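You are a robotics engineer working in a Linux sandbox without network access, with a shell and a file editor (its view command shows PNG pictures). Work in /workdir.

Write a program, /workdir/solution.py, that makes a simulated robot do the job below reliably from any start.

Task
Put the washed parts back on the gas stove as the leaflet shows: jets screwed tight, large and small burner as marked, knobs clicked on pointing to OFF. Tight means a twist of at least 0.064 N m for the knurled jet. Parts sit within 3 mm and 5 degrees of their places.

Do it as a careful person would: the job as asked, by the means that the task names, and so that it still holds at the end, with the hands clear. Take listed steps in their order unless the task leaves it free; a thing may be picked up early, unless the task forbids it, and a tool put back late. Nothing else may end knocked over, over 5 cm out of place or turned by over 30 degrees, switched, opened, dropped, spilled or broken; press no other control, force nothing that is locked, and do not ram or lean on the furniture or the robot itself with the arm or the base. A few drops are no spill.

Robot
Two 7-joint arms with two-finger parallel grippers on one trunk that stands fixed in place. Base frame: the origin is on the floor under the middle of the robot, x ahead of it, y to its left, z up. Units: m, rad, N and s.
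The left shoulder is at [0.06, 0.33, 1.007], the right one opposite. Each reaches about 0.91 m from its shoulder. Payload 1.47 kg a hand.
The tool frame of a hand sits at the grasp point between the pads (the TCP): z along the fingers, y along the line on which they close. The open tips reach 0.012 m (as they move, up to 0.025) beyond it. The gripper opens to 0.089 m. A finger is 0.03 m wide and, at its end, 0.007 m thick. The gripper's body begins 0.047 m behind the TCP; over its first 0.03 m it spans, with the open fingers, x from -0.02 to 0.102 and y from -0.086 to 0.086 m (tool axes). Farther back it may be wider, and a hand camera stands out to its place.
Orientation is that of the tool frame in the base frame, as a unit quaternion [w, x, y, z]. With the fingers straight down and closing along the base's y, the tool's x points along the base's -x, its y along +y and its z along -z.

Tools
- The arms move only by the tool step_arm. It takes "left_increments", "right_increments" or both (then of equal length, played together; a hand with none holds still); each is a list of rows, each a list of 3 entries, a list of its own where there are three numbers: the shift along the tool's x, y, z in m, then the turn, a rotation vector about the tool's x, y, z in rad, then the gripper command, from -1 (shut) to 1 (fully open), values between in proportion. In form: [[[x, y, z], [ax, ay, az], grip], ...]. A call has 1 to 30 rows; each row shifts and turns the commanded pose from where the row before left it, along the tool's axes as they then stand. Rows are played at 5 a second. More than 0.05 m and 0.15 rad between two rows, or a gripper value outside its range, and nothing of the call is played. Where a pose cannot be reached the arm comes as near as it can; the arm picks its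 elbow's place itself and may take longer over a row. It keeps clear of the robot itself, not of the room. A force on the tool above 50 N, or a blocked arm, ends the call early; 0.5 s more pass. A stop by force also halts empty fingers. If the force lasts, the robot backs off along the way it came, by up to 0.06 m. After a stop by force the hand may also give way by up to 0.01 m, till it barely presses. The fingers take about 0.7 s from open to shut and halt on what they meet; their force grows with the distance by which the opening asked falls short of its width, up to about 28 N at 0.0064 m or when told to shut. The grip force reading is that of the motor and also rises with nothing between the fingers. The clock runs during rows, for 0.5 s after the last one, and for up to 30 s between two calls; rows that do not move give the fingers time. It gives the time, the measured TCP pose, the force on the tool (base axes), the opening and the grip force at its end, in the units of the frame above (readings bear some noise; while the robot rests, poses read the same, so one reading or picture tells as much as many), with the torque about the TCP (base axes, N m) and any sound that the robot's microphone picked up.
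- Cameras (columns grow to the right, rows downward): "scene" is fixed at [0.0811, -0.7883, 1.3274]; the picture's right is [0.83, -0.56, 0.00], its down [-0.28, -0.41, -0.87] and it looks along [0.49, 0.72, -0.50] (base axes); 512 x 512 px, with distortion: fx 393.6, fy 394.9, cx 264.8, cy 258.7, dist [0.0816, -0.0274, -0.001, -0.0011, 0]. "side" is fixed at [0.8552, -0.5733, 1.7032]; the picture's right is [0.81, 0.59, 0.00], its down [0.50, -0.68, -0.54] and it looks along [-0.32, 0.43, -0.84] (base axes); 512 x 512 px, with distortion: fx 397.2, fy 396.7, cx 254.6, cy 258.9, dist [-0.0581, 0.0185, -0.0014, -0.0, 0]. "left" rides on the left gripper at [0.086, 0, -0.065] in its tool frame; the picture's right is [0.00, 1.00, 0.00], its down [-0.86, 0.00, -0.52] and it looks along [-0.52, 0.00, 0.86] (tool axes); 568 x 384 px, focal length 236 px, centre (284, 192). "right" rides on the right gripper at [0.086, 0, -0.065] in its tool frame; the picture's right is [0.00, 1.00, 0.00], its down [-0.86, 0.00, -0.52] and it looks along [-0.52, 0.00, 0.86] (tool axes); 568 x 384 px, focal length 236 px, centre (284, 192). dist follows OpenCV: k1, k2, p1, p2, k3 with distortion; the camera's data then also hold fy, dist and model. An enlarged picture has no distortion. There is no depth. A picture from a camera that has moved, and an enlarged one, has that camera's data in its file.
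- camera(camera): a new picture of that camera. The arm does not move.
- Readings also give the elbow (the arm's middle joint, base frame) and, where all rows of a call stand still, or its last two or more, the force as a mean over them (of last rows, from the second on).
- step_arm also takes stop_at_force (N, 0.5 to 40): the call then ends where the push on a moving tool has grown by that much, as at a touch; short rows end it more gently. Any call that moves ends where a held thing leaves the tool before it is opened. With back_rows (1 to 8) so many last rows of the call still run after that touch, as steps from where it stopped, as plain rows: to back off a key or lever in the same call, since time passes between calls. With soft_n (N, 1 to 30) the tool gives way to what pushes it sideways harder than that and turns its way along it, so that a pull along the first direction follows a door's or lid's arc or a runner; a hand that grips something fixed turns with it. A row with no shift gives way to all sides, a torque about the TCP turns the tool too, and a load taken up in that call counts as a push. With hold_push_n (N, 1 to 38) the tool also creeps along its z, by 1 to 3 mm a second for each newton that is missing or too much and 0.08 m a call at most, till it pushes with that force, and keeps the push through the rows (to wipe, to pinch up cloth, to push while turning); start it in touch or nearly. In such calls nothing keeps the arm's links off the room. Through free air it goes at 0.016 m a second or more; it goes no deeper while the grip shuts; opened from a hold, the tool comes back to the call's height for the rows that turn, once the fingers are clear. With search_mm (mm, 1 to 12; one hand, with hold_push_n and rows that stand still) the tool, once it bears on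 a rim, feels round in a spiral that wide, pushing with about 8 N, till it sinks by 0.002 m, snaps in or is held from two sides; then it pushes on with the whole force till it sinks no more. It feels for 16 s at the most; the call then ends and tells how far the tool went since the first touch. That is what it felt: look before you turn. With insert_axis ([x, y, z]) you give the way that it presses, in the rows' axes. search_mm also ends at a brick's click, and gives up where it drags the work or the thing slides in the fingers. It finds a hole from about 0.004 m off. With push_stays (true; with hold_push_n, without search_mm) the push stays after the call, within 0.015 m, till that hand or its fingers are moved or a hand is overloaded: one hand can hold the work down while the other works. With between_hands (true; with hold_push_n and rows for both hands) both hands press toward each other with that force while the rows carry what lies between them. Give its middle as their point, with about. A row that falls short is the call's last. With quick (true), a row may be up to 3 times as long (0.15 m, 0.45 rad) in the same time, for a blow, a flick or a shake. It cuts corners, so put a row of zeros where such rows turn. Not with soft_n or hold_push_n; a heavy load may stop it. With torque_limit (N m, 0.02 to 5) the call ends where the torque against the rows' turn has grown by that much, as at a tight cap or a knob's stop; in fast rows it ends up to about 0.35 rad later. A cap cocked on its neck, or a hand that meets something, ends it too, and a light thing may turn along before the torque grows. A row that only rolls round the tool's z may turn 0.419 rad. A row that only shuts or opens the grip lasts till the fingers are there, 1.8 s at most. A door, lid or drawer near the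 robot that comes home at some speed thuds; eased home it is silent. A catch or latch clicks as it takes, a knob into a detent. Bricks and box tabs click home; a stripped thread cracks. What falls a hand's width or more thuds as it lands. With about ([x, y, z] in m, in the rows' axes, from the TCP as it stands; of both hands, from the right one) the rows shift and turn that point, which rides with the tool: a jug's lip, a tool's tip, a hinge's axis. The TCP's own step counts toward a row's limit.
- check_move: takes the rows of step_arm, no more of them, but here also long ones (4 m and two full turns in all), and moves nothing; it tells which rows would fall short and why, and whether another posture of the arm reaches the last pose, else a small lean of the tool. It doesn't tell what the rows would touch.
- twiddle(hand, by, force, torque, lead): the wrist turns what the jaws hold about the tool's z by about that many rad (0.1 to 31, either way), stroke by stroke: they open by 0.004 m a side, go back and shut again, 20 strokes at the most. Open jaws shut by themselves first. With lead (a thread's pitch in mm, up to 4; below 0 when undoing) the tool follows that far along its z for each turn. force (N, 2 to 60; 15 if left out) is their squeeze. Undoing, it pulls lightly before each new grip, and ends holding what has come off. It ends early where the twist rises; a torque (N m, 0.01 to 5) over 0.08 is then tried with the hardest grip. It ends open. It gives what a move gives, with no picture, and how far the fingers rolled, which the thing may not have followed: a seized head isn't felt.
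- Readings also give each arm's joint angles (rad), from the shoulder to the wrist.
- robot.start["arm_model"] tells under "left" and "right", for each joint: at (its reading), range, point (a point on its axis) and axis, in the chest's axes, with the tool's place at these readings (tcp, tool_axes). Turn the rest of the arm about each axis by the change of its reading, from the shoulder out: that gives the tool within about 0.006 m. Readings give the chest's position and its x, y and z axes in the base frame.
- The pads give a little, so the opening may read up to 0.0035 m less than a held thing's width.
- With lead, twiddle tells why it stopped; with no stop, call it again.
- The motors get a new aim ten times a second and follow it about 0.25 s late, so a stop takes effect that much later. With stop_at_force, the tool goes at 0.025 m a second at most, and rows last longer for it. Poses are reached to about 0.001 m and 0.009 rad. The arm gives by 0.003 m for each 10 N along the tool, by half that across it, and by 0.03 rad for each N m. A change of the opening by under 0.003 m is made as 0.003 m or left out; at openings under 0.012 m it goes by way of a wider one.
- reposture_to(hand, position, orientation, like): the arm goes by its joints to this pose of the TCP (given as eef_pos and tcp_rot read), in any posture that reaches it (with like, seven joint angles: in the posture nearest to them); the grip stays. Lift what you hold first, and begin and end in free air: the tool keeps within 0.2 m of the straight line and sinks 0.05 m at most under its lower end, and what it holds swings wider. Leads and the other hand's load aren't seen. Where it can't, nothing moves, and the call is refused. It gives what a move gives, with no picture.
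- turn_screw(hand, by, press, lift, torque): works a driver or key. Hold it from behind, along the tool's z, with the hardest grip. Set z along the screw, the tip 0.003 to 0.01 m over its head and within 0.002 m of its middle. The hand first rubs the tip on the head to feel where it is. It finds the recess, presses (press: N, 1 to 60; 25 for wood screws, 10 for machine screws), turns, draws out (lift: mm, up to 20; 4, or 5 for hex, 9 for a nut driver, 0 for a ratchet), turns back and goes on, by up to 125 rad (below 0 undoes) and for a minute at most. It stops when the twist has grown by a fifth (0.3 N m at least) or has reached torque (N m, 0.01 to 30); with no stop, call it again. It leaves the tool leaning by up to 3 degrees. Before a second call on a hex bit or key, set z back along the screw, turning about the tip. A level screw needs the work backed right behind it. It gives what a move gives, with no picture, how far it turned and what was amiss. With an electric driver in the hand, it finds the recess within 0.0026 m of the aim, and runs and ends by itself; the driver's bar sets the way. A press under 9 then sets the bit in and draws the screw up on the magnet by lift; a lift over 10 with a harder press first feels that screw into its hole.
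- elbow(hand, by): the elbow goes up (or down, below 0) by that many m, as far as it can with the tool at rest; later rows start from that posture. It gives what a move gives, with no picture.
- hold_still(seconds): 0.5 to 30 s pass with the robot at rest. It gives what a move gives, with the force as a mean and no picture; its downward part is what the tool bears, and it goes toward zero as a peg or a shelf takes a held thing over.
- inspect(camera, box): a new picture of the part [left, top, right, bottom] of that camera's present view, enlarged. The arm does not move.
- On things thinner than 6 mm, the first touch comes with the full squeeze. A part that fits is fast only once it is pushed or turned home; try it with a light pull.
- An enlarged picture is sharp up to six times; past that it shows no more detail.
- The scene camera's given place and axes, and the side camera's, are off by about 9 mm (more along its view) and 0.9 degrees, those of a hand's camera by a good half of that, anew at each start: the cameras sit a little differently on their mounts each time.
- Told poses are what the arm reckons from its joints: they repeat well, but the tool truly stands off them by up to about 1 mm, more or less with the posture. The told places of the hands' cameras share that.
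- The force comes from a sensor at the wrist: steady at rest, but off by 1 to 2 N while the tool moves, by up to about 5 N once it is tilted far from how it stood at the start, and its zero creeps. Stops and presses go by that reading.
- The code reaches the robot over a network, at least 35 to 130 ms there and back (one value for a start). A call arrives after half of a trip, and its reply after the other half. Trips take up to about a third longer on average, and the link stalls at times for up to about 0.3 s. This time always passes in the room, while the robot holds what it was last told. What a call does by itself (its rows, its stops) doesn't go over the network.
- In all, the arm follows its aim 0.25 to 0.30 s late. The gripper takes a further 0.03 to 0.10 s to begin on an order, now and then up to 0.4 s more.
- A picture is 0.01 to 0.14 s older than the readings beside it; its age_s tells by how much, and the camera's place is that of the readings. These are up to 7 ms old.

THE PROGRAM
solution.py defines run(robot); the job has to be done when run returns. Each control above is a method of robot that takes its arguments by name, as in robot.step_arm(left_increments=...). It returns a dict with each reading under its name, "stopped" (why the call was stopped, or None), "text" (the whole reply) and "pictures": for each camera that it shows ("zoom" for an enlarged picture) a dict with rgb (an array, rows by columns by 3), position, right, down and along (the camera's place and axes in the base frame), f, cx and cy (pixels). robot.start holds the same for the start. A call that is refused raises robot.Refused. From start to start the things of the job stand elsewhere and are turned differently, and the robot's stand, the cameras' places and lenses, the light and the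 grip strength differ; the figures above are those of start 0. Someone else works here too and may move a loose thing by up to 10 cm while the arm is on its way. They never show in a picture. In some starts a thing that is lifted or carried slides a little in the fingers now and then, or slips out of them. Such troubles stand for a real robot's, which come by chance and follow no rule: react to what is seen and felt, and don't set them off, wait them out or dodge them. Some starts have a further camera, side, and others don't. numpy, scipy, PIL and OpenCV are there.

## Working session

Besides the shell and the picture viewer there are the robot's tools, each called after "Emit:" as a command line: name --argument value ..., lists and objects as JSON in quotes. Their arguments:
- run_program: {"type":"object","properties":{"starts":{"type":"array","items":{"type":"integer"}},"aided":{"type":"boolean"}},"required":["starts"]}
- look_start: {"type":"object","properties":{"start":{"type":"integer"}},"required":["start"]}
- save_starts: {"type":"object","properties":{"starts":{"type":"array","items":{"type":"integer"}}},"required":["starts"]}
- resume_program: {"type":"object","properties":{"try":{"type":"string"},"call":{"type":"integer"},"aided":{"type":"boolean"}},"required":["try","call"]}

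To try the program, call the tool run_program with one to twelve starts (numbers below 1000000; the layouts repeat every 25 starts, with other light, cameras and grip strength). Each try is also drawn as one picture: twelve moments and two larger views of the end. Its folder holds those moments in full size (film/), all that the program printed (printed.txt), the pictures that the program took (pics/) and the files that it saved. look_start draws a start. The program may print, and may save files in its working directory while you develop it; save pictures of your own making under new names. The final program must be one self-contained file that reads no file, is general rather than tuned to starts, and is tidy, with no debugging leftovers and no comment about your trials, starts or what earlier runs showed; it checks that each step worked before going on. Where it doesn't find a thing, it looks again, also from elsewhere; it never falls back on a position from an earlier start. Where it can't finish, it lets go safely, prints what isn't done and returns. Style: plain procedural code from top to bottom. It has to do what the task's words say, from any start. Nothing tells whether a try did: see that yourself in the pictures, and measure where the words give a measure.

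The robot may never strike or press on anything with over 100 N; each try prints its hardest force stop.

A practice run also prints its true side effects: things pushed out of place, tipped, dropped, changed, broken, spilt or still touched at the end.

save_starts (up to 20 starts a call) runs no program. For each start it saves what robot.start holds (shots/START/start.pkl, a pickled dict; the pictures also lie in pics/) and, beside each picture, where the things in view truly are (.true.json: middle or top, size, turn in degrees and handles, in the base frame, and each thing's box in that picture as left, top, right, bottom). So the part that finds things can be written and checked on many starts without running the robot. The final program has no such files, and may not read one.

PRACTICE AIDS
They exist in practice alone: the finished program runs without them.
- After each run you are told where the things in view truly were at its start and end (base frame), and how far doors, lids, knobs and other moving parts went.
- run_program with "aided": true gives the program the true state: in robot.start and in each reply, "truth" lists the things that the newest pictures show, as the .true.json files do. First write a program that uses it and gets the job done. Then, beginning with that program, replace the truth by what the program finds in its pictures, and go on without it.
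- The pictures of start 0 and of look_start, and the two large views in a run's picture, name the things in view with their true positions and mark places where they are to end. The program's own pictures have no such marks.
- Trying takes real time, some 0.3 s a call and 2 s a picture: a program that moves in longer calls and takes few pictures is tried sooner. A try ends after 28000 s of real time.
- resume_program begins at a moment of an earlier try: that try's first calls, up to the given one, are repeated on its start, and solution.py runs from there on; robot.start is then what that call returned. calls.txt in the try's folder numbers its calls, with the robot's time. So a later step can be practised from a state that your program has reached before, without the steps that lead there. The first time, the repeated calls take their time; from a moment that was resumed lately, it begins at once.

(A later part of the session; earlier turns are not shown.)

```bash
cd /workdir && cat p4_find.py p5_scene.py
```

```text
# ---------------------------------------------------------------- recognising parts

def family(kind):
    return kind.split()[-1]


def placed(part, points):
    """Points given in the part's frame, in the base frame."""
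    return part["pos"] + np.asarray(points) @ part["rot"].T


def apart(a, b):
    """Horizontal distance between two points."""
    return np.linalg.norm((a - b)[:2])


def lowest(part):
    return placed(part, MODELS[part["kind"]]["points"])[:, 2].min()


def resting(kind, spot, rot):
    """A part turned that way with its middle over the spot and its lowest point on the spot's level."""
    part = dict(kind=kind, pos=np.zeros(3), rot=rot)
    return dict(part, pos=spot - np.r_[middle(part)[:2], lowest(part)])


def circle(part, radius, height):
    """Points round the part's axis; radius and height are shares of the part's own."""
    model, a = MODELS[part["kind"]], np.linspace(0, 2 * np.pi, 24, endpoint=False)
    return placed(part, np.c_[np.cos(a), np.sin(a), np.ones(24)]
                  * [radius * model["radius"], radius * model["radius"], height * model["height"]])


def yellowness(rgb):
    return rgb @ [-0.55, 1.0, -0.45] / (rgb.mean(axis=-1) + 10)


def merit(part, view):
    """The fit's edge score, cut down where the colours are not those of such a part."""
    name = family(part["kind"])
    skin = colours(view, circle(part, *SKINS[name]))
    skin = skin[~np.isnan(skin[:, 0])]
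    if len(skin) < 12:
        return 0.0
    brass = np.percentile(yellowness(skin), 65) - np.percentile(yellowness(view["smooth"][::8, ::8]), [25, 50])
    fits = brass[0] > 0.04 if name in ("jet", "ring") else brass[1] < 0.05
    if name == "cap":
        inner, outer = (colours(view, circle(part, radius, 1.0)) + 10 for radius in (0.35, 0.8))
        fits = fits and np.median(np.abs(np.log(np.nan_to_num(inner / outer, nan=1.0)))) < 0.25
    return part["score"] * (1.0 if fits else 0.3)


def with_pointer(knob, view):
    """The knob with its frame turned so that the white mark lies on its x; its score is cut down if it shows none."""
    def contrast(guess):
        x, y = np.meshgrid(np.linspace(6, 13, 8), [-3.6, 0, 3.6])
        left, mark, right = np.nan_to_num(colours(view, placed(guess, np.dstack([x, y, 0 * x + 21]) * MM))).mean(axis=(1, 2))
        return mark - (left + right) / 2

    knob = max(knob, dict(knob, rot=knob["rot"] @ turn(UP * np.pi)), key=contrast)
    return knob if contrast(knob) > 45 else dict(knob, score=0.3 * knob["score"])


def poses_of(kind, spot, fine):
    """Ways in which a part may lie at a spot: few for a first search, more for a fine one."""
    if kind == "jet":
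        rots = [np.eye(3), turn([np.pi, 0, 0])]
        rots += [turn(UP * np.radians(a)) @ turn([0, np.pi / 2, 0]) for a in range(0, 360, 20 if fine else 45)]
    else:
        yaws = dict(support=range(0, 90, 6 if fine else 15), knob=range(0, 180, 15 if fine else 45)).get(kind, [0])
        slopes = [5] if MODELS[kind]["radius"] > 0.05 else [13, 25] if fine else [20]
        tilts = [np.eye(3)] + [turn(np.radians(slope) * axis) for slope in slopes
                               for axis in np.array([(1, 0, 0), (0, 1, 0), (-1, 0, 0), (0, -1, 0)])]
        rots = [tilt @ turn(UP * np.radians(yaw)) for tilt in tilts for yaw in yaws]
    return [resting(kind, spot, rot) for rot in rots]


def likely_spots(kind, view, spot, radius, count):
    """Where, within the radius of a spot and on its level, a wide view seems to show such a part."""
    if kind == "jet":
        brass = yellowness(view["smooth"])
        _, _, stats, centres = cv2.connectedComponentsWithStats((brass > np.median(brass) + 0.06).astype(np.uint8))
        sizes = stats[:, 2:4].max(axis=1) * (view["eye"][2] - spot[2]) / view["f"]
        return [np.r_[on_level(view, centre, spot[2] + 0.008)[:2], spot[2]]
                for centre, size in zip(centres, sizes) if 0.008 < size < 0.03]
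    spots = []
    found = [part for guess in poses_of(kind, spot, False) for part in sightings(guess, view, radius, count)]
    for part in sorted(found, key=lambda p: -merit(p, view)):
        if merit(part, view) > 0.21 and all(apart(middle(part), s) > MODELS[kind]["radius"] for s in spots):
            spots.append(np.r_[middle(part)[:2], spot[2]])
    return spots[:count]


def identify(kind, view, spot, radius):
    """The best fit of such a part to a close view, in any pose within the radius of the spot; its score tells how good."""
    guesses = [part for guess in poses_of(kind, spot, True) for part in sightings(guess, view, radius)]
    guesses = sorted(guesses, key=lambda p: -merit(p, view))[:6]
    if not guesses:
        return dict(resting(kind, spot, np.eye(3)), score=0.0)
    part = fit(guesses, [view], MM, [3 * MM, 3 * MM, 6 * MM, 0.15, 0.15, 0.15])
    part["score"] = merit(part, view)
    return with_pointer(part, view) if kind == "knob" else part


def refit(part, views, radius, slack):
    """A part whose pose is roughly known, fitted anew."""
    guesses = [part] + sightings(part, views[-1], radius, 2, level=slack[2] == 0)
    return fit(guesses, views, 0.8 * MM, slack)


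# ---------------------------------------------------------------- finding the stove and the parts

def fixture(scene, kind, place):
    stove = scene["stove"]
    return dict(kind=kind, pos=placed(stove, place), rot=stove["rot"])


def in_stove_frame(scene, points):
    return (points - scene["stove"]["pos"]) @ scene["stove"]["rot"]


def set_stove(scene, left, right, place):
    """Set the stove's frame from where a left and a right fixture stand; place is the left one's in that frame."""
    across = unit((left - right) * [1, 1, 0])
    rot = np.c_[np.cross(across, UP), across, UP]
    scene["stove"] = dict(pos=(left + right) / 2 - rot[:, 0] * place[0], rot=rot)


def overview(hand, eye):
    """Take the camera to a place, looking straight down, and picture what the fingers leave free."""
    rot = tool_rot(0, LOOK_DOWN)
    move(hand, eye - rot @ CAMERA_AT, rot)
    return photograph(hand, eye + [0.07, 0, -0.35], 0.14)


def find_stove(scene, hand):
    """Find the stove by its two burner posts and the knob stems in front of them."""
    for x, y, z in ((0.6, -0.05, 0), (0.6, 0.1, 0), (0.5, -0.2, 0), (0.7, -0.1, 0), (0.6, -0.05, 0.08)):
        view = overview(hand, np.array([x, y, WORKTOP_GUESS + 0.38 + z]))
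        for lift in (0, 0.02, -0.02, 0.04, -0.04):
            guess = resting("post", np.array([x + 0.07, y, WORKTOP_GUESS - TABLE + lift]), np.eye(3))
            posts = [settle(post, [view], MM, [3 * MM] * 2 + [0] * 4) for post in sightings(guess, view, 0.3, 8)]
            for left, right in itertools.permutations(sorted(posts, key=lambda p: -p["score"])[:4], 2):
                if np.linalg.norm(left["pos"] - right["pos"] - np.subtract(*POSTS)) > 0.06:
                    continue
                if abs(apart(left["pos"], right["pos"]) - 2 * POSTS[0][1]) > 0.006:
                    continue
                set_stove(scene, left["pos"], right["pos"], POSTS[0])
                stems = [fixture(scene, "stem", place) for place in STEMS]
                stems = [refit(stem, [photograph(hand, middle(stem), 0.03)], 0.012, [4 * MM] * 3 + [0] * 3) for stem in stems]
                trace(hand, "stove", lift, scene["stove"]["pos"], left["score"], right["score"], [s["score"] for s in stems])
                if min(part["score"] for part in [left, right] + stems) > 0.3:
                    return
    raise Trouble("the stove was not found")


def calibrate(scene, hand):
    """Find how the hand's camera sits on its mount by viewing the stems from all round. Returns where they stand."""
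    take_turn(scene, hand)
    stems = [fixture(scene, "stem", place) for place in STEMS]
    spots = np.array([middle(stem) for stem in stems])
    target = spots.mean(axis=0)
    seen = []

    def misfit(x):
        errors = [x[:3] / 0.02, x[3:6] / 0.04, (x[6:] - spots.ravel()) / 0.1]
        for view, k, pixel in seen:
            eye, axes = mounted(view["picture"], x[:6])
            point = x[6 + 3 * k:9 + 3 * k]
            error = project(dict(view, eye=eye, axes=axes), point) - pixel
            errors.append(error / view["f"] * np.linalg.norm(point - eye) / MM)
        return np.concatenate(errors)

    solution = np.r_[np.zeros(6), spots.ravel()]
    stations = [(0, 31, 0.3), (0, 0, 0.2), (-85, 0, 0.15), (-60, 35, 0.2), (60, 35, 0.2), (85, 0, 0.15), (0, 0, 0.14)]
    for count, (twist, tilt, distance) in enumerate(stations * 2, 1):
        rot = tool_rot(outward(hand, target) + twist, tilt)
        move(hand, aimed(target, rot, distance), rot)
        for k, stem in enumerate(stems):
            guess = dict(stem, pos=stem["pos"] + solution[6 + 3 * k:9 + 3 * k] - spots[k])
            view = photograph(hand, middle(guess), 0.025)
            found = refit(guess, [view], 0.02, [4 * MM] * 3 + [0] * 3)
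            if found["score"] > 0.35:
                seen.append((view, k, project(view, middle(found))))
        solution = least_squares(misfit, solution, x_scale=MM, loss="soft_l1", f_scale=0.3).x
        hand["mount"] = solution[:6]
        errors = np.abs(misfit(solution)[12:]).reshape(-1, 2).max(axis=1)
        if count >= len(stations) and (errors < 0.6).sum() >= 11:
            trace(hand, "mount", solution[:3] / MM, np.degrees(solution[3:6]), solution[6:], np.round(errors, 2))
            return solution[6:].reshape(2, 3) - UP * MODELS["stem"]["height"] / 2
    raise Trouble("the %s camera could not be calibrated" % hand["name"])


def align(scene):
    """Calibrate both hands, and bring what they tell into one frame in which the stove is then set."""
    hands = scene["hands"][::-1]
    seen = [calibrate(scene, hand) for hand in hands]
    set_stove(scene, *np.mean(seen, axis=0), STEMS[0])
    for hand, stems in zip(hands, seen):
        bias = (np.mean(seen, axis=0) - stems).mean(axis=0)
        hand.update(bias=bias, at=hand["at"] + bias, pos=hand["pos"] + bias, stove=scene["stove"])


def label_mark(scene, hand, place):
    """Higher for LARGE than for SMALL: the one begins with letters that are empty on top, the other ends in them."""
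    view = photograph(hand, placed(scene["stove"], place), 0.035)
    x, y = np.meshgrid(np.arange(15, -15, -0.25), np.arange(35, -35, -0.25), indexing="ij")
    grey = np.nan_to_num(colours(view, placed(scene["stove"], place + np.dstack([x, y, 0 * x]) * MM)).mean(axis=2))
    ink = cv2.morphologyEx(grey, cv2.MORPH_BLACKHAT, np.ones((15, 15)))
    ink = np.maximum(ink - 0.35 * np.percentile(ink, 99), 0)
    rows, cols = (np.searchsorted(np.cumsum(ink.sum(axis=k)), ink.sum() * np.array([0.01, 0.99])) for k in (1, 0))
    top = ink[rows[0]:(rows[0] + rows[1]) // 2, cols[0]:cols[1]].sum(axis=0)
    return (top[-len(top) // 3:].sum() - top[:len(top) // 3].sum()) / (top.sum() + 1e-6)


def read_labels(scene, hand):
    """The burner sizes, left and right, as the labels in front of them tell."""
    rot = tool_rot(0, LOOK_DOWN)
    for offset in ((0, 0, 0.25), (-0.05, 0, 0.21), (-0.03, 0.06, 0.3)):
        move(hand, placed(scene["stove"], np.mean(LABELS, axis=0) + offset) - rot @ CAMERA_AT, rot)
        left, right = (label_mark(scene, hand, place) for place in LABELS)
        trace(hand, "labels", left, right)
        if abs(left - right) > 0.1:
            return ["large", "small"] if left > right else ["small", "large"]
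    raise Trouble("the burners' labels could not be read")


def park(hand):
    """Take the hand out of the way, high up on its own side, and the arm into its usual posture."""
    home, rot = np.array([0.42, 0.45 * hand["side"], WORKTOP_GUESS + 0.32]), tool_rot(0, 0)
    try:
        rise(hand, WORKTOP_GUESS + 0.26)
        move(hand, home, rot)
        raise_elbow(hand)
    except Trouble:
        if hand["reply"]["stopped"]:
            raise
    if np.abs(hand["joints"] - HOME_JOINTS).max() > 0.8 and hand["at"][2] > WORKTOP_GUESS + 0.2:
        x, y, z, w = Rotation.from_matrix(rot).as_quat()
        with contextlib.suppress(hand["robot"].Refused):
            read(hand, hand["robot"].reposture_to(hand=hand["name"], position=home.tolist(), orientation=[w, x, y, z],
                                                  like=HOME_JOINTS.tolist()))
            resync(hand)
        trace(hand, "play", 0, "REPOSTURE")


def take_turn(scene, hand):
    """Make room for this hand to work."""
    if scene["busy"] is not hand:
        park(scene["busy"])
        scene["busy"] = hand


def overlapping(a, b):
    """Whether two sightings lie too close together to be different parts."""
    sizes = [MODELS[part["kind"]]["radius"] for part in (a, b)]
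    if min(sizes) < 0.04 < max(sizes):
        return False
    return apart(middle(a), middle(b)) < 0.6 * sum(sizes)


def floor_at(scene, point):
    """The height of the stove's top, the mat or the table at a point."""
    x, y, _ = in_stove_frame(scene, point)
    tops = [top for x0, x1, y0, y1, top in SLABS if x0 < x < x1 and y0 < y < y1]
    return scene["stove"]["pos"][2] + max(tops + [TABLE])


def grounded(scene, part, view):
    """The part, slid up along the line of sight if it seems to lie deeper than the worktop."""
    floor = min(floor_at(scene, point) for point in circle(part, 1.0, 0.5))
    sight = view["eye"] - middle(part)
    return dict(part, pos=part["pos"] + sight / sight[2] * max(floor - lowest(part), 0))


def missing(scene, kind):
    return STOCK[kind] - sum(part["kind"] == kind for part in scene["parts"])


def look_over(scene, hand, eye, levels, reach):
    """Picture the worktop from one place and add the missing parts that show within reach of the mat."""
    view = overview(hand, eye)
    fixtures = [fixture(scene, "post", place) for place in POSTS] + [fixture(scene, "stem", place) for place in STEMS]
    x0, x1, y0, y1, _ = SLABS[0]
    for kind, level in itertools.product(STOCK, scene["stove"]["pos"][2] + np.array(levels)):
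        for spot in likely_spots(kind, view, np.r_[eye[:2] + [0.07, 0], level], 0.3, 4) if missing(scene, kind) else []:
            spot = on_level(view, project(view, spot), floor_at(scene, spot))
            x, y, _ = in_stove_frame(scene, spot)
            guess = resting(kind, spot, np.eye(3))
            if not (x0 - reach < x < x1 + 0.07 and y0 - reach < y < y1 + reach) or abs(spot[2] - level) > 0.02:
                continue
            if not missing(scene, kind) or any(overlapping(guess, other) for other in scene["parts"] + fixtures):
                continue
            close = photograph(hand, middle(guess), MODELS[kind]["radius"] + 0.018)
            part = identify(kind, close, spot, 0.018)
            trace(hand, "seen", part)
            if part["score"] > SURE[family(kind)]:
                scene["parts"].append(dict(grounded(scene, part, close), seated=False))


def survey(scene, kinds, search):
    """Look the worktop over, in one of the ways to search it, till all parts of these kinds are known."""
    side = scene["busy"]["side"]
    for x, y in [(x, y * side) for k, y in enumerate(search["columns"]) for x in search["rows"][::(-1) ** k]]:
        if any(missing(scene, kind) for kind in kinds):
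            hand = scene["hands"][int(y < 0)]
            eye = placed(scene["stove"], (x, y, search["height"]))
            take_turn(scene, hand)
            rise(hand, eye[2] - 0.12)
            look_over(scene, hand, eye, search["levels"], search["reach"])
```

```bash
cd /workdir && cat p6_plan.py dbg.py
```

```text
# ---------------------------------------------------------------- planning grasps

def height_map(scene, margin, without=()):
    """The height of all known things on a grid over the worktop, each widened by the margin."""
    stove = scene["stove"]
    heights = np.full((600, 900), TABLE, np.float32)
    for x0, x1, y0, y1, top in SLABS:
        (i0, j0), (i1, j1) = cells(np.array([[x0, y0], [x1, y1]]))
        heights[i0:i1 + 1, j0:j1 + 1] = top
    (i0, j0), (_, j1) = cells(np.array([[LEAFLET[0], -LEAFLET[1]], LEAFLET]))
    heights[i0:, j0:j1] = np.minimum(TABLE + 1.8 * CELL * np.arange(len(heights) - i0), 0.3)[:, None]
    things = [fixture(scene, "post", place) for place in POSTS] + [fixture(scene, "stem", place) for place in STEMS]
    for part in things + [part for part in scene["parts"] if not any(part is other for other in without)]:
        points = in_stove_frame(scene, placed(part, MODELS[part["kind"]]["cloud"]))
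        np.maximum.at(heights, tuple(cells(points).T), points[:, 2].astype(np.float32))
    size = 2 * int(round(margin / CELL)) + 1
    return dict(stove=stove, heights=cv2.dilate(heights, cv2.getStructuringElement(cv2.MORPH_ELLIPSE, (size, size))))


def cells(points):
    return np.clip(np.rint(points[..., :2] / CELL) + [400, 450], 0, [599, 899]).astype(int)


def clearance(ground, cloud, pos, rot):
    """How far the lowest-lying of the points that ride with the tool is above the things under it."""
    points = in_stove_frame(ground, pos + cloud @ rot.T)
    return (points[:, 2] - ground["heights"][tuple(cells(points).T)]).min()


@functools.lru_cache(maxsize=None)
def hand_cloud(*openings):
    """Points on the gripper (tool frame) with its jaws at these openings."""
    points = [lattice((-0.02, -0.055, -0.047), (0.102, 0.055, -0.047), 0.01),
              lattice((0.102, -0.055, -0.077), (0.102, 0.055, -0.047), 0.015),
              lattice((-0.04, -0.045, -0.3), (-0.04, 0.045, -0.077), 0.012)]
    for opening, side in itertools.product(openings, (-1, 1)):
        for back in np.r_[0, 4, 8:70:6] * MM:
            thick = np.interp(back, [0, 0.004, 0.008, 0.03, 0.05, 0.06], [0.007, 0.008, 0.015, 0.018, 0.032, 0.047])
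            z = tip_reach(opening) - back
            points.append(lattice((-0.015, side * opening / 2, z), (0.015, side * (opening / 2 + thick), z), 0.0075))
    return np.vstack(points)


def width_of(kind):
    return GRIPS[family(kind)].get("width", 2 * MODELS[kind]["radius"] / MM) * MM


@functools.lru_cache(maxsize=None)
def grasps(kind):
    """The ways to hold a part as (cost, TCP position, tool rotation) in the part's frame."""
    grip = GRIPS[family(kind)]
    band = np.linspace(*grip["band"], 21)
    found = []
    for tilt, across, depth in itertools.product(grip["tilts"], (0, -5, 5, -9, 9), (1.8, 3, 4.3, 7)):
        rot = tool_rot(0, tilt)
        # The middle of the band lies `across` from the pads' middle line and `depth` from their tips.
        tip = UP * band.mean() - rot[:, 0] * across + rot[:, 2] * depth
        on_pad = (band[:, None] * UP - tip) @ rot
        cover = np.clip(np.minimum(14 - abs(on_pad[:, 0]), -on_pad[:, 2]) / 3, 0, 1).mean()
        if cover < 0.45 or (abs(tilt) < 60 and tip[2] - 15 * abs(rot[2, 0]) < grip["lowest"]):
            continue
        cost = 3 * (1 - cover) + (across / 14) ** 2 + depth / 60 + abs(rot[2, 0] * rot[2, 2]) / 2
        for (x, y), spin in itertools.product(grip.get("off", [(0, 0)]), (0, np.pi) if kind == "knob" else (0,)):
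            pos = (tip + [x, -y, 0]) * MM - rot[:, 2] * tip_reach(width_of(kind))
            found.append((cost, turn(UP * spin) @ pos, turn(UP * spin) @ rot))
    return found


def surroundings(scene, without):
    """Height maps for a roomy and a tight grasp, each with the jaws' gap to the part and its extra cost."""
    return [(height_map(scene, margin, without), gap, extra) for margin, gap, extra in ((0.006, 0.008, 0), (0.003, 0.005, 1))]


def best_pose(hand, part, grasp, around, room, steady=0):
    """The easiest clear tool pose for a grasp of the part, of all that the part's symmetry allows.

    room is the clearance that the fingers need, steady the cost of turning the hand away from how it stands."""
    copies = dict(knob=1, support=4).get(part["kind"], 24)
    rots = part["rot"]
    if copies == 24 and 10 < lean(rots) < 170:
        slope = np.cross(UP, rots[:, 2]) @ rots
        rots = rots @ turn(UP * np.arctan2(slope[1], slope[0]))
    rots = rots @ turn(np.outer(np.arange(copies) * 2 * np.pi / copies, UP))
    poss, rots = part["pos"] + rots @ grasp[1], rots @ grasp[2]
    usable = (rots[:, 2, 2] < 0.02) & (abs(rots[:, 2, 1]) < 0.7) & (rots[:, 2, 0] > -0.75)
    poss, rots = poss[usable], rots[usable]
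    best = dict(cost=np.inf)
    if usable.any():
        costs = strain(hand, np.array([poss, poss + UP * (0.02 + part.get("entry", 0))]), rots).max(axis=0)
        costs += 4 * rots[:, 2, 1] ** 2 + steady * (3 - (rots * hand["rot"]).sum(axis=(1, 2)))
        width = width_of(part["kind"])
        for (ground, gap, extra), k in itertools.product(around, np.argsort(costs)):
            if costs[k] + extra < best["cost"]:
                if clearance(ground, hand_cloud(width, min(width + 2 * gap, FULL_OPENING)), poss[k], rots[k]) > room:
                    best = dict(cost=costs[k] + extra, hand=hand, pos=poss[k], rot=rots[k], gap=gap)
    return best


def stopovers(scene, part):
    """Free places on the stove's top at which the part could be set down and taken anew."""
    ground = height_map(scene, 0.008, [part])
    rots = [np.eye(3)]
    if part["kind"] == "knob":
        rots = [turn(UP * yaw) for yaw in np.radians([0, 90, -90])]
    if part["kind"] == "jet" and lean(part["rot"]) > 45:
        rots += [turn(UP * yaw) @ turn([0, np.pi / 2, 0]) for yaw in np.radians([90, -90])]
    for rot, (x, y) in itertools.product(rots, STOPOVERS):
        stop = resting(part["kind"], placed(scene["stove"], (x, y, 0)), scene["stove"]["rot"] @ rot)
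        fits = MODELS[part["kind"]]["radius"] < min(x - SLABS[-1][0], SLABS[-1][3] - abs(y)) - 0.01
        if fits and clearance(ground, MODELS[part["kind"]]["cloud"], stop["pos"], stop["rot"]) > -MM:
            yield stop


def plan_for(scene, part, seat):
    """The first move on the best route of a part to its seat: how to take it, and where to put it."""
    ways = list(itertools.product(grasps(part["kind"]), scene["hands"]))
    firmness = np.array([grasp[0] + 0.2 * (hand is not scene["busy"]) for grasp, hand in ways])

    def station(pose, around):
        holds = [best_pose(hand, pose, grasp, around, 0.9 * MM) for grasp, hand in ways]
        return dict(pose=pose, holds=holds, costs=np.array([hold["cost"] for hold in holds]))

    def cost_of(route):
        return sum((firmness + a["costs"] + b["costs"]).min() + 1 for a, b in zip(route, route[1:]))

    around = surroundings(scene, [part])
    route = [station(part, around), station(seat, surroundings(scene, [part, seat["on"]]))]
    if cost_of(route) > 3.5:
        stops = [station(stop, around) for stop in stopovers(scene, part)]
        route = min(([route[0], *between, route[1]] for n in range(4) for between in itertools.permutations(stops, n)),
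                    key=cost_of)
    if cost_of(route) == np.inf:
        raise Trouble("no way was found to take hold of the %s" % part["kind"])
    k = np.argmin(firmness + route[0]["costs"] + route[1]["costs"])
    plan = dict(route[0]["holds"][k], grasp=ways[k][0], end_rot=route[1]["holds"][k]["rot"], target=route[1]["pose"])
    trace(plan["hand"], "plan", plan, cost_of(route), len(route))
    return plan


def seat_for(scene, kind, fixed):
    """Where a part belongs at a post or stem, with the piece that it goes on."""
    name, height, entry = SEATS[family(kind)]
    on = [part for part in scene["parts"] + [fixed]
          if family(part["kind"]) == name and part.get("seated", True) and apart(part["pos"], fixed["pos"]) < 0.01]
    if not on:
        raise Trouble("the %s that the %s goes on is not in place" % (name, kind))
    rot = fixed["rot"] @ turn(UP * np.pi / 4 * (kind == "support"))
    return dict(kind=kind, pos=np.r_[on[0]["pos"][:2], fixed["pos"][2] + height * MM], rot=rot, on=on[0], entry=entry * MM)

np.set_printoptions(precision=4, suppress=True, linewidth=250)
_KIND={'knurled jet':'jet','drip dish':'dish','gas knob':'knob','pan support':'support'}
def _kind(n): return _KIND.get(n) or n.replace('burner ','').replace('flame ','')
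def _truth(hand):
    rb=hand["robot"]
    if 'truth' not in rb.start: return []
    T=[]
    for cam in ('side' if 'side' in rb.start['pictures'] else 'scene',):
        t=rb.camera(camera=cam).get('truth',[]);T+=t['things'] if isinstance(t,dict) else t
    return T
def _tilt(r): return np.degrees(np.arctan2(r[2,0],-r[2,2]))
def _fmt(hand,x):
    if isinstance(x,dict) and 'kind' in x:
        s='%s[%s l%.1f y%.0f s%.2f]'%(x['kind'],np.round(x['pos'],4),lean(x['rot']),np.degrees(np.arctan2(x['rot'][1,0],x['rot'][0,0])),x.get('score',-1))
        return s
    if isinstance(x,dict) and 'end_rot' in x:
        return 'cost %.1f gap %.0f pick h%.0f t%.0f end h%.0f t%.0f -> %s'%(x['cost'],x['gap']*1e3,heading_of(x['rot']),_tilt(x['rot']),heading_of(x['end_rot']),_tilt(x['end_rot']),_fmt(hand,x['target']))
    if isinstance(x,(np.ndarray,float,list)):
        try: return str(np.round(x,4))
        except Exception: pass
    return str(x)
_TROUBLES=[];_CAP=4
_LOG=open('log.txt','w',buffering=1)
def trace(hand, tag, *a):
    if tag=="TROUBLE":
        _TROUBLES.append(1)
        if len(_TROUBLES)>=_CAP: globals()['MAX_TRIES']=0
    if tag == "play":
        r = hand["reply"]
        extra = [l[:160] for l in r['text'].split('\n') if not l.startswith(('left_', 'right_', 'chest', 'time_s', 'stopped')) and 'joints allow' not in l and 'stops so far' not in l]
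        p=posture(hand,hand['at'],hand['axes'])
        s="  %6.1f %s n%d at %s h%.0f t%.0f err %s F %s T %s w %.1f q %s e%.2f est %.3f %s %s %s %s" % (r["time_s"], hand["name"][0], a[0], hand["at"],heading_of(hand['axes']),_tilt(hand['axes']), np.round((hand["at"] - hand["pos"]) * 1e3, 1), hand["force"], hand["torque"], hand["opening"] * 1e3,np.degrees(hand['joints']).round().astype(int),elbow_out(hand),p[0],np.round(p[1:]).astype(int), a[1] or "", (r["stopped"] or "")[:90], " | ".join(extra))
    else:
        s="# %s %s "%(hand['name'][0],tag)+' '.join(_fmt(hand,x) for x in a)
        if tag.startswith('!'):
            if _VIEWS and tag!='!down':
                v=_VIEWS[-1];im=cv2.resize(v['picture']['rgb'],None,fx=1.5,fy=1.5,interpolation=cv2.INTER_CUBIC)[...,::-1].copy()
                for p in project(v,visible_edges(a[0],v)[0]): cv2.circle(im,tuple(int(q) for q in np.clip((p+.5)*1.5*16-8,-1e6,1e6)),14,(0,0,255),-1,cv2.LINE_AA,4)
                cv2.imwrite('ov_%03d.jpg'%len(_VIEWS),im);s+=' ov%d'%len(_VIEWS)
            T=[t for t in _truth(hand) if _kind(t['name'])==a[0]['kind']]
            if T:
                t=min(T,key=lambda t:np.linalg.norm(np.array(t['centre'])-middle(a[0])))
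                s+='  TRUE err %s tilt %s yaw %s'%(np.round((middle(a[0])-t['centre'])*1e3,1),t['tilt'],t['yaw'])
    _LOG.write(s+'\n')
_VIEWS=[]
_photograph=photograph
def photograph(*a):
    v=_photograph(*a)
    if len(_VIEWS)>3: _VIEWS[-4]=None
    _VIEWS.append(v)
    import pickle
    pickle.dump((dict(v['picture'],rgb=cv2.imencode('.png',v['picture']['rgb'])[1]),a[0]['mount'],v['tool'],v['opening'],a[0]['bias'],a[0]['stove']),open('view_%03d.pkl'%len(_VIEWS),'wb'))
    return v
```

```bash
cd /workdir && cat p7_handle.py
```

```text
# ---------------------------------------------------------------- handling parts

def carried(hand):
    """The held part, in the base frame."""
    part = hand["holds"]
    return dict(kind=part["kind"], pos=hand["at"] + hand["axes"] @ part["pos"], rot=hand["axes"] @ part["rot"])


def forget(scene, part):
    scene["parts"] = [other for other in scene["parts"] if other is not part]


def aloft(scene, hand, poses, floor):
    """The poses, raised to a level at which the hand and its load pass over the floor and all that stands higher."""
    ground = height_map(scene, 0.012)
    ground["heights"] = np.maximum(ground["heights"], floor)
    cloud = hand_cloud(round(hand["opening"], 3), round((hand["grip"] + 1) * FULL_OPENING / 2, 3))
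    if hand["holds"]:
        cloud = np.vstack([cloud, placed(hand["holds"], MODELS[hand["holds"]["kind"]]["cloud"])])
    level = min(pos[2] for pos, _ in poses)
    while True:
        raised = [(within_reach(hand, np.r_[pos[:2], max(pos[2], level)], rot), rot) for pos, rot in poses]
        lack = HEADROOM - min(clearance(ground, cloud, *pose) for pose in raised)
        if lack < MM or level > scene["stove"]["pos"][2] + 0.16:
            return raised
        level += min(lack, 0.02)


def way_across(scene, hand, pos, rot):
    """Poses that lead to above a pose, clear of the things under them and with the wrist well bent."""
    far = apart(pos, hand["pos"]) > 0.02 or np.abs(rot - hand["rot"]).max() > 0.3
    ways = []
    for way in ways_to(hand, pos, rot):
        ways.append(aloft(scene, hand, way, MAT + MODELS["support"]["height"] if far else TABLE))
        if not far or least_bend(hand, ways[-1]) > min(18, least_bend(hand, [ways[-1][0], ways[-1][-1]]) - 2):
            return ways[-1]
    return max(ways, key=lambda way: least_bend(hand, way))


def travel(scene, hand, pos, rot):
    """Go up, across and down toward a pose, but stay clear above all that is known to be there."""
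    flipped = hand["joints"][5] < 0 or (abs(hand["joints"][2]) > 1.3 and apart(pos, hand["pos"]) > 0.15)
    for retry in (False, True):
        if retry or (flipped and not hand["holds"]):
            park(hand)
        raise_elbow(hand)
        across = way_across(scene, hand, pos, rot)
        end = aloft(scene, hand, [(pos, rot)], TABLE)[0][0]
        try:
            follow(hand, line(hand, np.r_[hand["pos"][:2], across[0][0][2]], step=0.012), across)
            if hand["pos"][2] > end[2] + MM:
                if not feel(hand, end, 6, 5 * MM):
                    raise Trouble("the %s hand met something on its way down" % hand["name"])
                follow(hand, [(hand["pos"], hand["rot"])])
            return
        except Trouble:
            if retry or hand["reply"]["stopped"]:
                raise


def descend(hand, goal, force):
    """Set the TCP plumb over a goal and feel down to it. Returns by how much it stays above."""
    goal_told = goal + hand["pos"] - hand["at"]
    if apart(goal, hand["at"]) > 0.3 * MM:
        move(hand, np.r_[goal_told[:2], hand["pos"][2]], step=0.005)
        goal_told = goal + hand["pos"] - hand["at"]
    if hand["at"][2] - goal[2] < 0.012 or feel(hand, goal_told + UP * 0.006, force, 3 * MM):
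        feel(hand, goal_told, force, MM)
    return hand["at"][2] - goal[2]


def let_go(scene, hand, gap):
    """Open the jaws by the gap on each side, draw them straight up clear of everything, and open them wide."""
    hand["holds"] = None
    set_jaws(hand, min(hand["opening"] + 2 * gap, FULL_OPENING))
    move(hand, hand["pos"] + UP * 0.015, step=0.005)
    travel(scene, hand, hand["pos"], hand["rot"])
    hand["grip"] = 1.0
    travel(scene, hand, hand["pos"], hand["rot"])


def picture_of(hand, part):
    return photograph(hand, middle(part), MODELS[part["kind"]]["radius"] + 0.016)


def hidden(scene, part, eye):
    """Whether the stove hides much of a part from the eye."""
    return behind_stove(scene["stove"], placed(part, MODELS[part["kind"]]["points"]), eye).mean() > 0.25


def visit(scene, hand, part, rot):
    """Picture a part from where it lies ahead of the open fingers; from straight above if the stove would hide it."""
    sight = np.array([-0.26, 0.0, 0.97]) * (0.14 + MODELS[part["kind"]]["radius"])
    if hidden(scene, part, middle(part) - rot @ sight):
        rot = tool_rot(heading_of(rot), 15)
    travel(scene, hand, middle(part) - rot @ (CAMERA_AT + sight), rot)
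    return picture_of(hand, part)


def locate(part, views):
    """A part's exact pose from close views; where the views allow it, it stands or lies level."""
    free = refit(part, views, 0.005, [3 * MM] * 3 + [0.1] * 3)
    axis = free["rot"][:, 2]
    spin = swing(axis, unit(axis * (UP if abs(axis[2]) > 0.7 else 1 - UP)))
    level = dict(free, pos=middle(free) + spin @ (free["pos"] - middle(free)), rot=spin @ free["rot"])
    level = fit([level], views, 0.8 * MM, [3 * MM] * 3 + [0, 0, 0.1])
    trace(dict(name=" "), "locate", free, level)
    return level if level["score"] > 0.9 * free["score"] else free


def measure_hold(hand):
    """Find how the part lies in the fingers; it may have swung or slid there."""
    part = carried(hand)
    kind, axes = part["kind"], hand["axes"]
    if hand["opening"] < width_of(kind) / 2:
        raise Trouble("the %s slipped out of the fingers" % kind)
    view = picture_of(hand, part)
    pinch = hand["at"] + axes[:, 2] * (tip_reach(hand["opening"]) - 3 * MM)
    slid = sightings(part, view, 0.012, 2, level=False)
    swung = [dict(part, pos=pinch + spin @ (part["pos"] - pinch), rot=spin @ part["rot"])
             for spin in turn(np.outer([0, 0.08, -0.08, 0.16, -0.16], axes[:, 0 if kind == "dish" else 1]))]
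    if kind == "dish":
        found = fit(swung + slid, [view], 0.8 * MM, [3 * MM] * 3 + [0.1, 0.1, 0], axes)
    else:
        shifts = [3 * MM, 1.5 * MM, MM]
        free = fit(swung + slid, [view], 0.8 * MM, shifts + [0.005, 0.1, 0.005], axes)
        found = fit([part] + slid, [view], 0.8 * MM, shifts + [0.003] * 3, axes)
        trace(hand, "locate", free, found)
        found = found if found["score"] > 0.93 * free["score"] else free
    trace(hand, "!hold", found, "moved", (middle(found) - middle(part)) @ axes / MM, np.degrees(Rotation.from_matrix(found["rot"] @ part["rot"].T).as_rotvec() @ axes))
    if found["score"] < LIKELY[family(kind)]:
        raise Trouble("the %s does not lie in the fingers as it should" % kind)
    hand["holds"].update(pos=(found["pos"] - hand["at"]) @ axes, rot=axes.T @ found["rot"])
    if kind == "jet":
        hand["centre"] = hand["holds"]["pos"][1]


def approach(scene, part, seat):
    """Bring a hand over a part and find its exact pose. Returns the plan for taking it."""
    kind = part["kind"]
    plan = plan_for(scene, part, seat)
    take_turn(scene, plan["hand"])
    views = [visit(scene, plan["hand"], part, plan["rot"])]
    found = identify(kind, views[0], np.r_[middle(part)[:2], lowest(part)], 0.015)
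    trace(plan["hand"], "!look", found)
    if found["score"] > SURE[family(kind)]:
        part.update(grounded(scene, locate(found, views), views[0]))
        plan = plan_for(scene, part, seat)
        hand = plan["hand"]
        if hand is not scene["busy"]:
            take_turn(scene, hand)
            views = [visit(scene, hand, part, plan["rot"])]
        travel(scene, hand, plan["pos"], plan["rot"])
        if hidden(scene, part, hand["at"] + hand["axes"] @ CAMERA_AT):
            views.append(visit(scene, hand, part, tool_rot(heading_of(plan["rot"]), 40)))
        else:
            views.append(picture_of(hand, part))
        found = refit(part, views[1:], 0.005, [2 * MM] * 3 + [0.05] * 3)
        trace(hand, "!near", found)
        if found["score"] > LIKELY[family(kind)]:
            part.update(grounded(scene, locate(found, views), views[0]))
            trace(hand, "!hover", part)
            return plan
    forget(scene, part)
    raise Trouble("the %s is not where it was" % kind)


def take(scene, part, plan):
    """Pick a part up as planned, and find how it lies in the fingers."""
    kind, hand = part["kind"], plan["hand"]
    pose = best_pose(hand, part, plan["grasp"], surroundings(scene, [part]), -1.2 * MM, steady=5)
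    if pose["cost"] == np.inf:
        raise Trouble("there is no room to take the %s" % kind)
    hand["grip"] = grip_for(width_of(kind) + 2 * pose["gap"])
    travel(scene, hand, pose["pos"], pose["rot"])
    if descend(hand, pose["pos"], 4) > 1.5 * MM:
        raise Trouble("the fingers met something on their way to the %s" % kind)
    set_jaws(hand, 0)
    if not max(-4 * MM, -width_of(kind) / 2) < hand["opening"] - width_of(kind) < 3.5 * MM:
        set_jaws(hand, width_of(kind) + 2 * pose["gap"])
        raise Trouble("the fingers did not close on the %s" % kind)
    _, pos, rot = plan["grasp"]
    pos = (pose["pos"] - hand["at"]) @ hand["axes"] * [1, 0, 1] - pos @ rot
    hand["holds"] = dict(kind=kind, pos=pos, rot=rot.T, origin=part, taken=pose)
    forget(scene, part)
    lift = max(0.02 + MODELS[kind]["radius"] / 3 + part.get("entry", 0), scene["stove"]["pos"][2] - lowest(part))
    if not feel(hand, hand["pos"] + UP * lift, 8, 5 * MM) and hand["reply"]["stopped"]:
        let_go(scene, hand, pose["gap"])
        raise Trouble("the %s did not come up with the hand" % kind)
    follow(hand, [(hand["pos"], hand["rot"])])
    measure_hold(hand)


def pose_over(scene, hand, target, steady):
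    """The tool pose at which the held part lies at the target."""
    part = hand["holds"]
    grasp = (0.0, -part["pos"] @ part["rot"], part["rot"].T)
    pose = best_pose(hand, target, grasp, surroundings(scene, [target.get("on")]), -2.5 * MM, steady)
    if pose["cost"] == np.inf:
        raise Trouble("the %s cannot be brought to its place as it is held" % target["kind"])
    return pose


def sight_seat(scene, hand, seat):
    """Correct the seat by a picture of the piece that the held part goes on."""
    kind, mate = seat["kind"], seat["on"]
    pose = pose_over(scene, hand, seat, 0)
    ahead = unit(np.cross(UP, pose["rot"][:, 1]))
    back = LOOK_BACK.get(kind, max(MODELS[kind]["radius"] + MODELS[mate["kind"]]["radius"] + 0.01, 0.045))
    beside = pose["rot"][:, 1] * ((seat["pos"] - pose["pos"]) @ pose["rot"][:, 1])
    travel(scene, hand, pose["pos"] + UP * seat["entry"] + beside - ahead * back, pose["rot"])
    found = refit(mate, [picture_of(hand, mate)], 0.006, [3 * MM] * 2 + [0] * 4)
    trace(hand, "!mate", found, (found["pos"] - mate["pos"]) / MM)
    if found["score"] < 0.25:
        forget(scene, mate)
        raise Trouble("the %s that the %s goes on is not seen in its place" % (mate["kind"], kind))
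    mate["pos"] = found["pos"]
    seat["pos"] = np.r_[found["pos"][:2], seat["pos"][2]]


def press_on(hand, goal):
    """Push the held knob down its stem toward the goal till it snaps on. Returns whether it withstands a light pull."""
    idle, lag = hand["force"], hand["pos"] - hand["at"]
    for _ in range(35):
        push = hand["force"] - idle
        if "heard: snap" in hand["reply"]["text"] or push[2] > (36 if hand["at"][2] - goal[2] < 0.005 else 24):
            break
        follow(hand, [(hand["pos"] + np.r_[0.2 * push[:2], -2] * MM, hand["rot"])], free=False)
    rest = hand["at"] + lag
    follow(hand, line(hand, rest + UP * 3.5 * MM, step=0.003), free=False)
    pull = idle[2] - hand["force"][2]
    trace(hand, "pressed", push, (rest - lag - goal) / MM, pull)
    if pull > 2:
        follow(hand, line(hand, rest), free=False)
    return pull > 2


def lower(scene, hand, target):
    """Bring the held part plumb over the target and down onto it. Returns the jaws' room there, or None if it jams."""
    for _ in range(3):
        pose = pose_over(scene, hand, target, 5)
        travel(scene, hand, pose["pos"], pose["rot"])
        measure_hold(hand)
        if carried(hand)["rot"][:, 2] @ target["rot"][:, 2] > np.cos(np.radians(1.2)):
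            break
    goal = hand["at"] + target["pos"] - carried(hand)["pos"]
    if target["kind"] == "knob" and "on" in target:
        descend(hand, goal + UP * (target["entry"] + 2 * MM), 5)
        down = press_on(hand, goal)
    else:
        down = descend(hand, goal - UP * 3 * MM, 5) < 5.2 * MM
    trace(hand, "!down", carried(hand), (hand["at"] - goal) / MM, down)
    return pose["gap"] if down else None


def put(scene, hand, target):
    """Set the held part down at a seat or stopover. Returns the part as it should now lie."""
    if "on" in target:
        sight_seat(scene, hand, target)
    for nudge in NUDGES:
        gap = lower(scene, hand, dict(target, pos=target["pos"] + np.r_[nudge, 0] * MM))
        if gap:
            part = dict(kind=target["kind"], pos=target["pos"], rot=target["rot"], seated=False)
            scene["parts"].append(part)
            let_go(scene, hand, gap)
            return part
        move(hand, hand["pos"] + UP * (0.008 + target.get("entry", 0)), step=0.005)
    raise Trouble("the %s does not go down into its place" % target["kind"])


def sits_in(part, seat):
    offset = part["pos"] - seat["pos"]
    yaw = np.degrees(np.arctan2(*(seat["rot"].T @ part["rot"])[1::-1, 0]))
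    copies = dict(knob=1, support=4).get(part["kind"], 360)
    level = lean(part["rot"]) < max(4.5, np.degrees(1.6 * MM / MODELS[part["kind"]]["radius"]))
    return (level and np.linalg.norm(offset[:2]) < 4 * MM and -6 * MM < offset[2] < 2.3 * MM
            and abs(wrapped(yaw * copies)) < 4.5 * copies)


def check_seat(scene, hand, part, seat):
    """Look from where the hand is and from farther off whether the part sits in its seat, or else where it lies."""
    kind = part["kind"]
    views = [picture_of(hand, seat), visit(scene, hand, seat, hand["rot"])]
    found = locate(part, views)
    if merit(found, views[1]) < LIKELY[family(kind)] or not sits_in(found, seat):
        found = locate(identify(kind, views[1], seat["pos"], 0.02), views)
    if kind == "knob":
        found = with_pointer(found, views[1])
    part.update(found, seated=sits_in(found, seat), entry=seat["entry"])
    trace(hand, "!placed", part, (part["pos"] - seat["pos"]) / MM, merit(found, views[1]), part["seated"])
    if merit(found, views[1]) < (LIKELY if part["seated"] else SURE)[family(kind)]:
        forget(scene, part)


def go_and_check(scene, part, seat):
    hand = scene["hands"][int(in_stove_frame(scene, seat["pos"])[1] < 0)]
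    take_turn(scene, hand)
    rot = tool_rot(outward(hand, seat["pos"]), 10)
    travel(scene, hand, aimed(middle(seat), rot, 0.14), rot)
    check_seat(scene, hand, part, seat)


def stroke(hand, jet, grasp, half):
    """Tool positions and rotations that turn a jet in from `half` degrees before to as many past the arm's heading."""
    spins = np.linspace(half, -half, int(half / 4) + 1)
    rots = turn(np.outer(np.radians(outward(hand, jet["pos"]) + spins), UP))
    sink = np.outer(spins - half, UP) * JET_PITCH / 360
    return jet["pos"] + rots @ (grasp[1] - grasp[2][:, 1] * hand["centre"]) + sink, rots @ grasp[2]


def tighten(scene, jet):
    """Screw a jet home, stroke by stroke, until it keeps stalling the turn and the fingers slip round it."""
    def cost(way):
        hand, grasp, half = way
        return grasp[0] + 60 / half + strain(hand, *stroke(hand, jet, grasp, half)).max() + 2 * (hand is not scene["busy"])

    upright = [grasp for grasp in grasps("jet") if grasp[2][2, 2] < -0.8]
    hand, grasp, half = min(itertools.product(scene["hands"], upright, (60, 45, 30)), key=cost)
    if hand is not scene["busy"]:
        take_turn(scene, hand)
        views = [visit(scene, hand, jet, tool_rot(outward(hand, jet["pos"]), 10))]
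        jet.update(refit(jet, views, 0.004, [2 * MM] * 2 + [0] * 4))
    poss, rots = stroke(hand, jet, grasp, half)
    poses = list(zip(poss, rots))
    trace(hand, "strokes", half, grasp[0], grasp[1], np.degrees(np.arcsin(grasp[2][0, 2])), strain(hand, poss, rots).max(), hand["centre"])
    wide = width_of("jet") + 0.012
    hand["grip"] = grip_for(wide)
    travel(scene, hand, *poses[0])
    if descend(hand, poss[0], 4) > 1.5 * MM:
        raise Trouble("the fingers met something on their way to the jet")
    stalls = []
    while not jet.get("tight") and len(stalls) * 2 * half < 360 * (JET_TURNS + 2.5):
        resync(hand)
        if np.linalg.norm(hand["at"] - poss[0]) > 0.7 * MM:
            follow(hand, poses[:1], free=False)
        set_jaws(hand, 0)
        if hand["opening"] < width_of("jet") - 4 * MM:
            break
        play(hand, poses[1:], torque_limit=TIGHT)
        reached = np.argmax((rots * hand["axes"]).sum(axis=(1, 2)))
        stalls.append(reached < 4)
        trace(hand, "twist", stalls[-1], reached, hand["force"], hand["torque"])
        if reached < len(poses) - 1:
            follow(hand, poses[reached:], free=False)
        set_jaws(hand, wide)
        follow(hand, poses[-2::-1], free=False)
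        jet["tight"] = (len(stalls) - 1) * 2 * half > 360 * JET_TURNS and all(stalls[-2:])
    trace(hand, "tight", jet.get("tight"), np.int32(stalls).tolist())
    let_go(scene, hand, 0)
    if not jet.get("tight"):
        forget(scene, jet)
        raise Trouble("the jet does not get tight")


# ---------------------------------------------------------------- the job

def seated_at(scene, kind, fixed):
    """The part of this kind that is known to sit at a post or stem, if any."""
    for part in scene["parts"]:
        if part["kind"] == kind and part["seated"] and apart(part["pos"], fixed["pos"]) < 0.01:
            return part
    return None


def done(scene, kind, fixed):
    part = seated_at(scene, kind, fixed)
    return part is not None and part.get("tight", kind != "jet")


def choose(scene, seat):
    """The loose part to bring to a seat: one that is on the stove already, or else the nearest."""
    loose = [part for part in scene["parts"] if part["kind"] == seat["kind"] and not part["seated"]]
    if not loose:
        raise Trouble("the %s was not found" % seat["kind"])
    side = np.sign(in_stove_frame(scene, seat["pos"])[1])
    return min(loose, key=lambda part: (lowest(part) < scene["stove"]["pos"][2] - 0.02, -side * part["pos"][1]))


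def advance(scene, kind, fixed):
    """Take the next step toward having a part of this kind in its place at a post or stem."""
    seat = seat_for(scene, kind, fixed)
    if missing(scene, kind):
        survey(scene, STOCK, FIRST_SEARCH)
    if missing(scene, kind) and not any(overlapping(seat, part) for part in scene["parts"] if part["kind"] == kind):
        scene["parts"].append(dict(kind=kind, pos=seat["pos"], rot=seat["rot"], seated=False))
        go_and_check(scene, scene["parts"][-1], seat)
    if not seated_at(scene, kind, fixed):
        survey(scene, [kind], WIDE_SEARCH)
        part = choose(scene, seat)
        plan = approach(scene, part, seat)
        take(scene, part, plan)
        part = put(scene, plan["hand"], plan["target"])
        if plan["target"] is seat:
            check_seat(scene, plan["hand"], part, seat)
    if kind == "jet" and seated_at(scene, kind, fixed):
        tighten(scene, seated_at(scene, kind, fixed))


def recover(scene):
    """After trouble: put back what the hand still holds, get it clear, and forget what may have been moved."""
    hand = scene["busy"]
    play(hand, [(hand["pos"], hand["rot"])] * 4)
    part = hand["holds"]
    if part and hand["opening"] > width_of(part["kind"]) / 2:
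        pose = part["taken"]
        travel(scene, hand, pose["pos"], pose["rot"])
        descend(hand, pose["pos"] - UP * 2 * MM, 4)
        scene["parts"].append(part["origin"])
    let_go(scene, hand, 0.005 if part else 0)
    level = scene["stove"]["pos"][2] - 0.02
    scene["parts"] = [part for part in scene["parts"] if part["seated"] or lowest(part) > level]


def assemble(scene, jobs):
    """Work through the jobs in their order, taking up again any that has come undone."""
    tries = [0] * len(jobs)
    while not all(done(scene, *job) for job in jobs):
        k = [done(scene, *job) for job in jobs].index(False)
        tries[k] += 1
        if tries[k] > MAX_TRIES:
            raise Trouble("the %s could not be put in its place" % jobs[k][0])
        try:
            advance(scene, *jobs[k])
        except Trouble as trouble:
            print("Trying again:", trouble)
            trace(scene["busy"], "TROUBLE", trouble)
            recover(scene)


def review(scene, jobs):
    """Look once more at the parts that show on the finished stove. Returns whether all is done."""
    showing = [job for job in jobs if family(job[0]) in ("cap", "support", "knob")]
    for kind, fixed in sorted(showing, key=lambda job: -job[1]["pos"][1] * scene["busy"]["side"]):
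        go_and_check(scene, seated_at(scene, kind, fixed), seat_for(scene, kind, fixed))
    return all(done(scene, *job) for job in jobs)


def withdraw(scene):
    """Set down whatever the hand still holds right where it is, and take the hand away."""
    hand = scene["busy"]
    if hand["holds"]:
        feel(hand, np.r_[hand["pos"][:2], scene["stove"]["pos"][2] + TABLE], 4, 3 * MM)
        let_go(scene, hand, 0.005)
    park(hand)


def run(robot):
    hands = [make_hand(robot, "left"), make_hand(robot, "right")]
    scene = dict(hands=hands, parts=[], busy=hands[1])
    jobs = []
    try:
        park(hands[0])
        find_stove(scene, hands[1])
        align(scene)
        sizes = read_labels(scene, hands[0])
        for name, (size, post, stem) in itertools.product(SEATS, zip(sizes, POSTS, STEMS)):
            fixed = fixture(scene, "stem", stem) if name == "knob" else fixture(scene, "post", post)
            jobs.append((name if name in STOCK else size + " " + name, fixed))
        for _ in range(3):
            assemble(scene, jobs)
            if review(scene, jobs):
                break
    except (Trouble, robot.Refused) as trouble:
        print("Stopped:", trouble)
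        trace(scene["busy"], "STOPPED", trouble)
    try:
        withdraw(scene)
    except (Trouble, robot.Refused) as trouble:
        print("The hand could not be taken away:", trouble)
    undone = ["%s on the %s" % (kind, "left" if in_stove_frame(scene, fixed["pos"])[1] > 0 else "right")
              for kind, fixed in jobs if not done(scene, kind, fixed)]
    if undone or not jobs:
        print("Not done:", ", ".join(undone) or "everything")
    else:
        print("All parts are back on the stove.")
```

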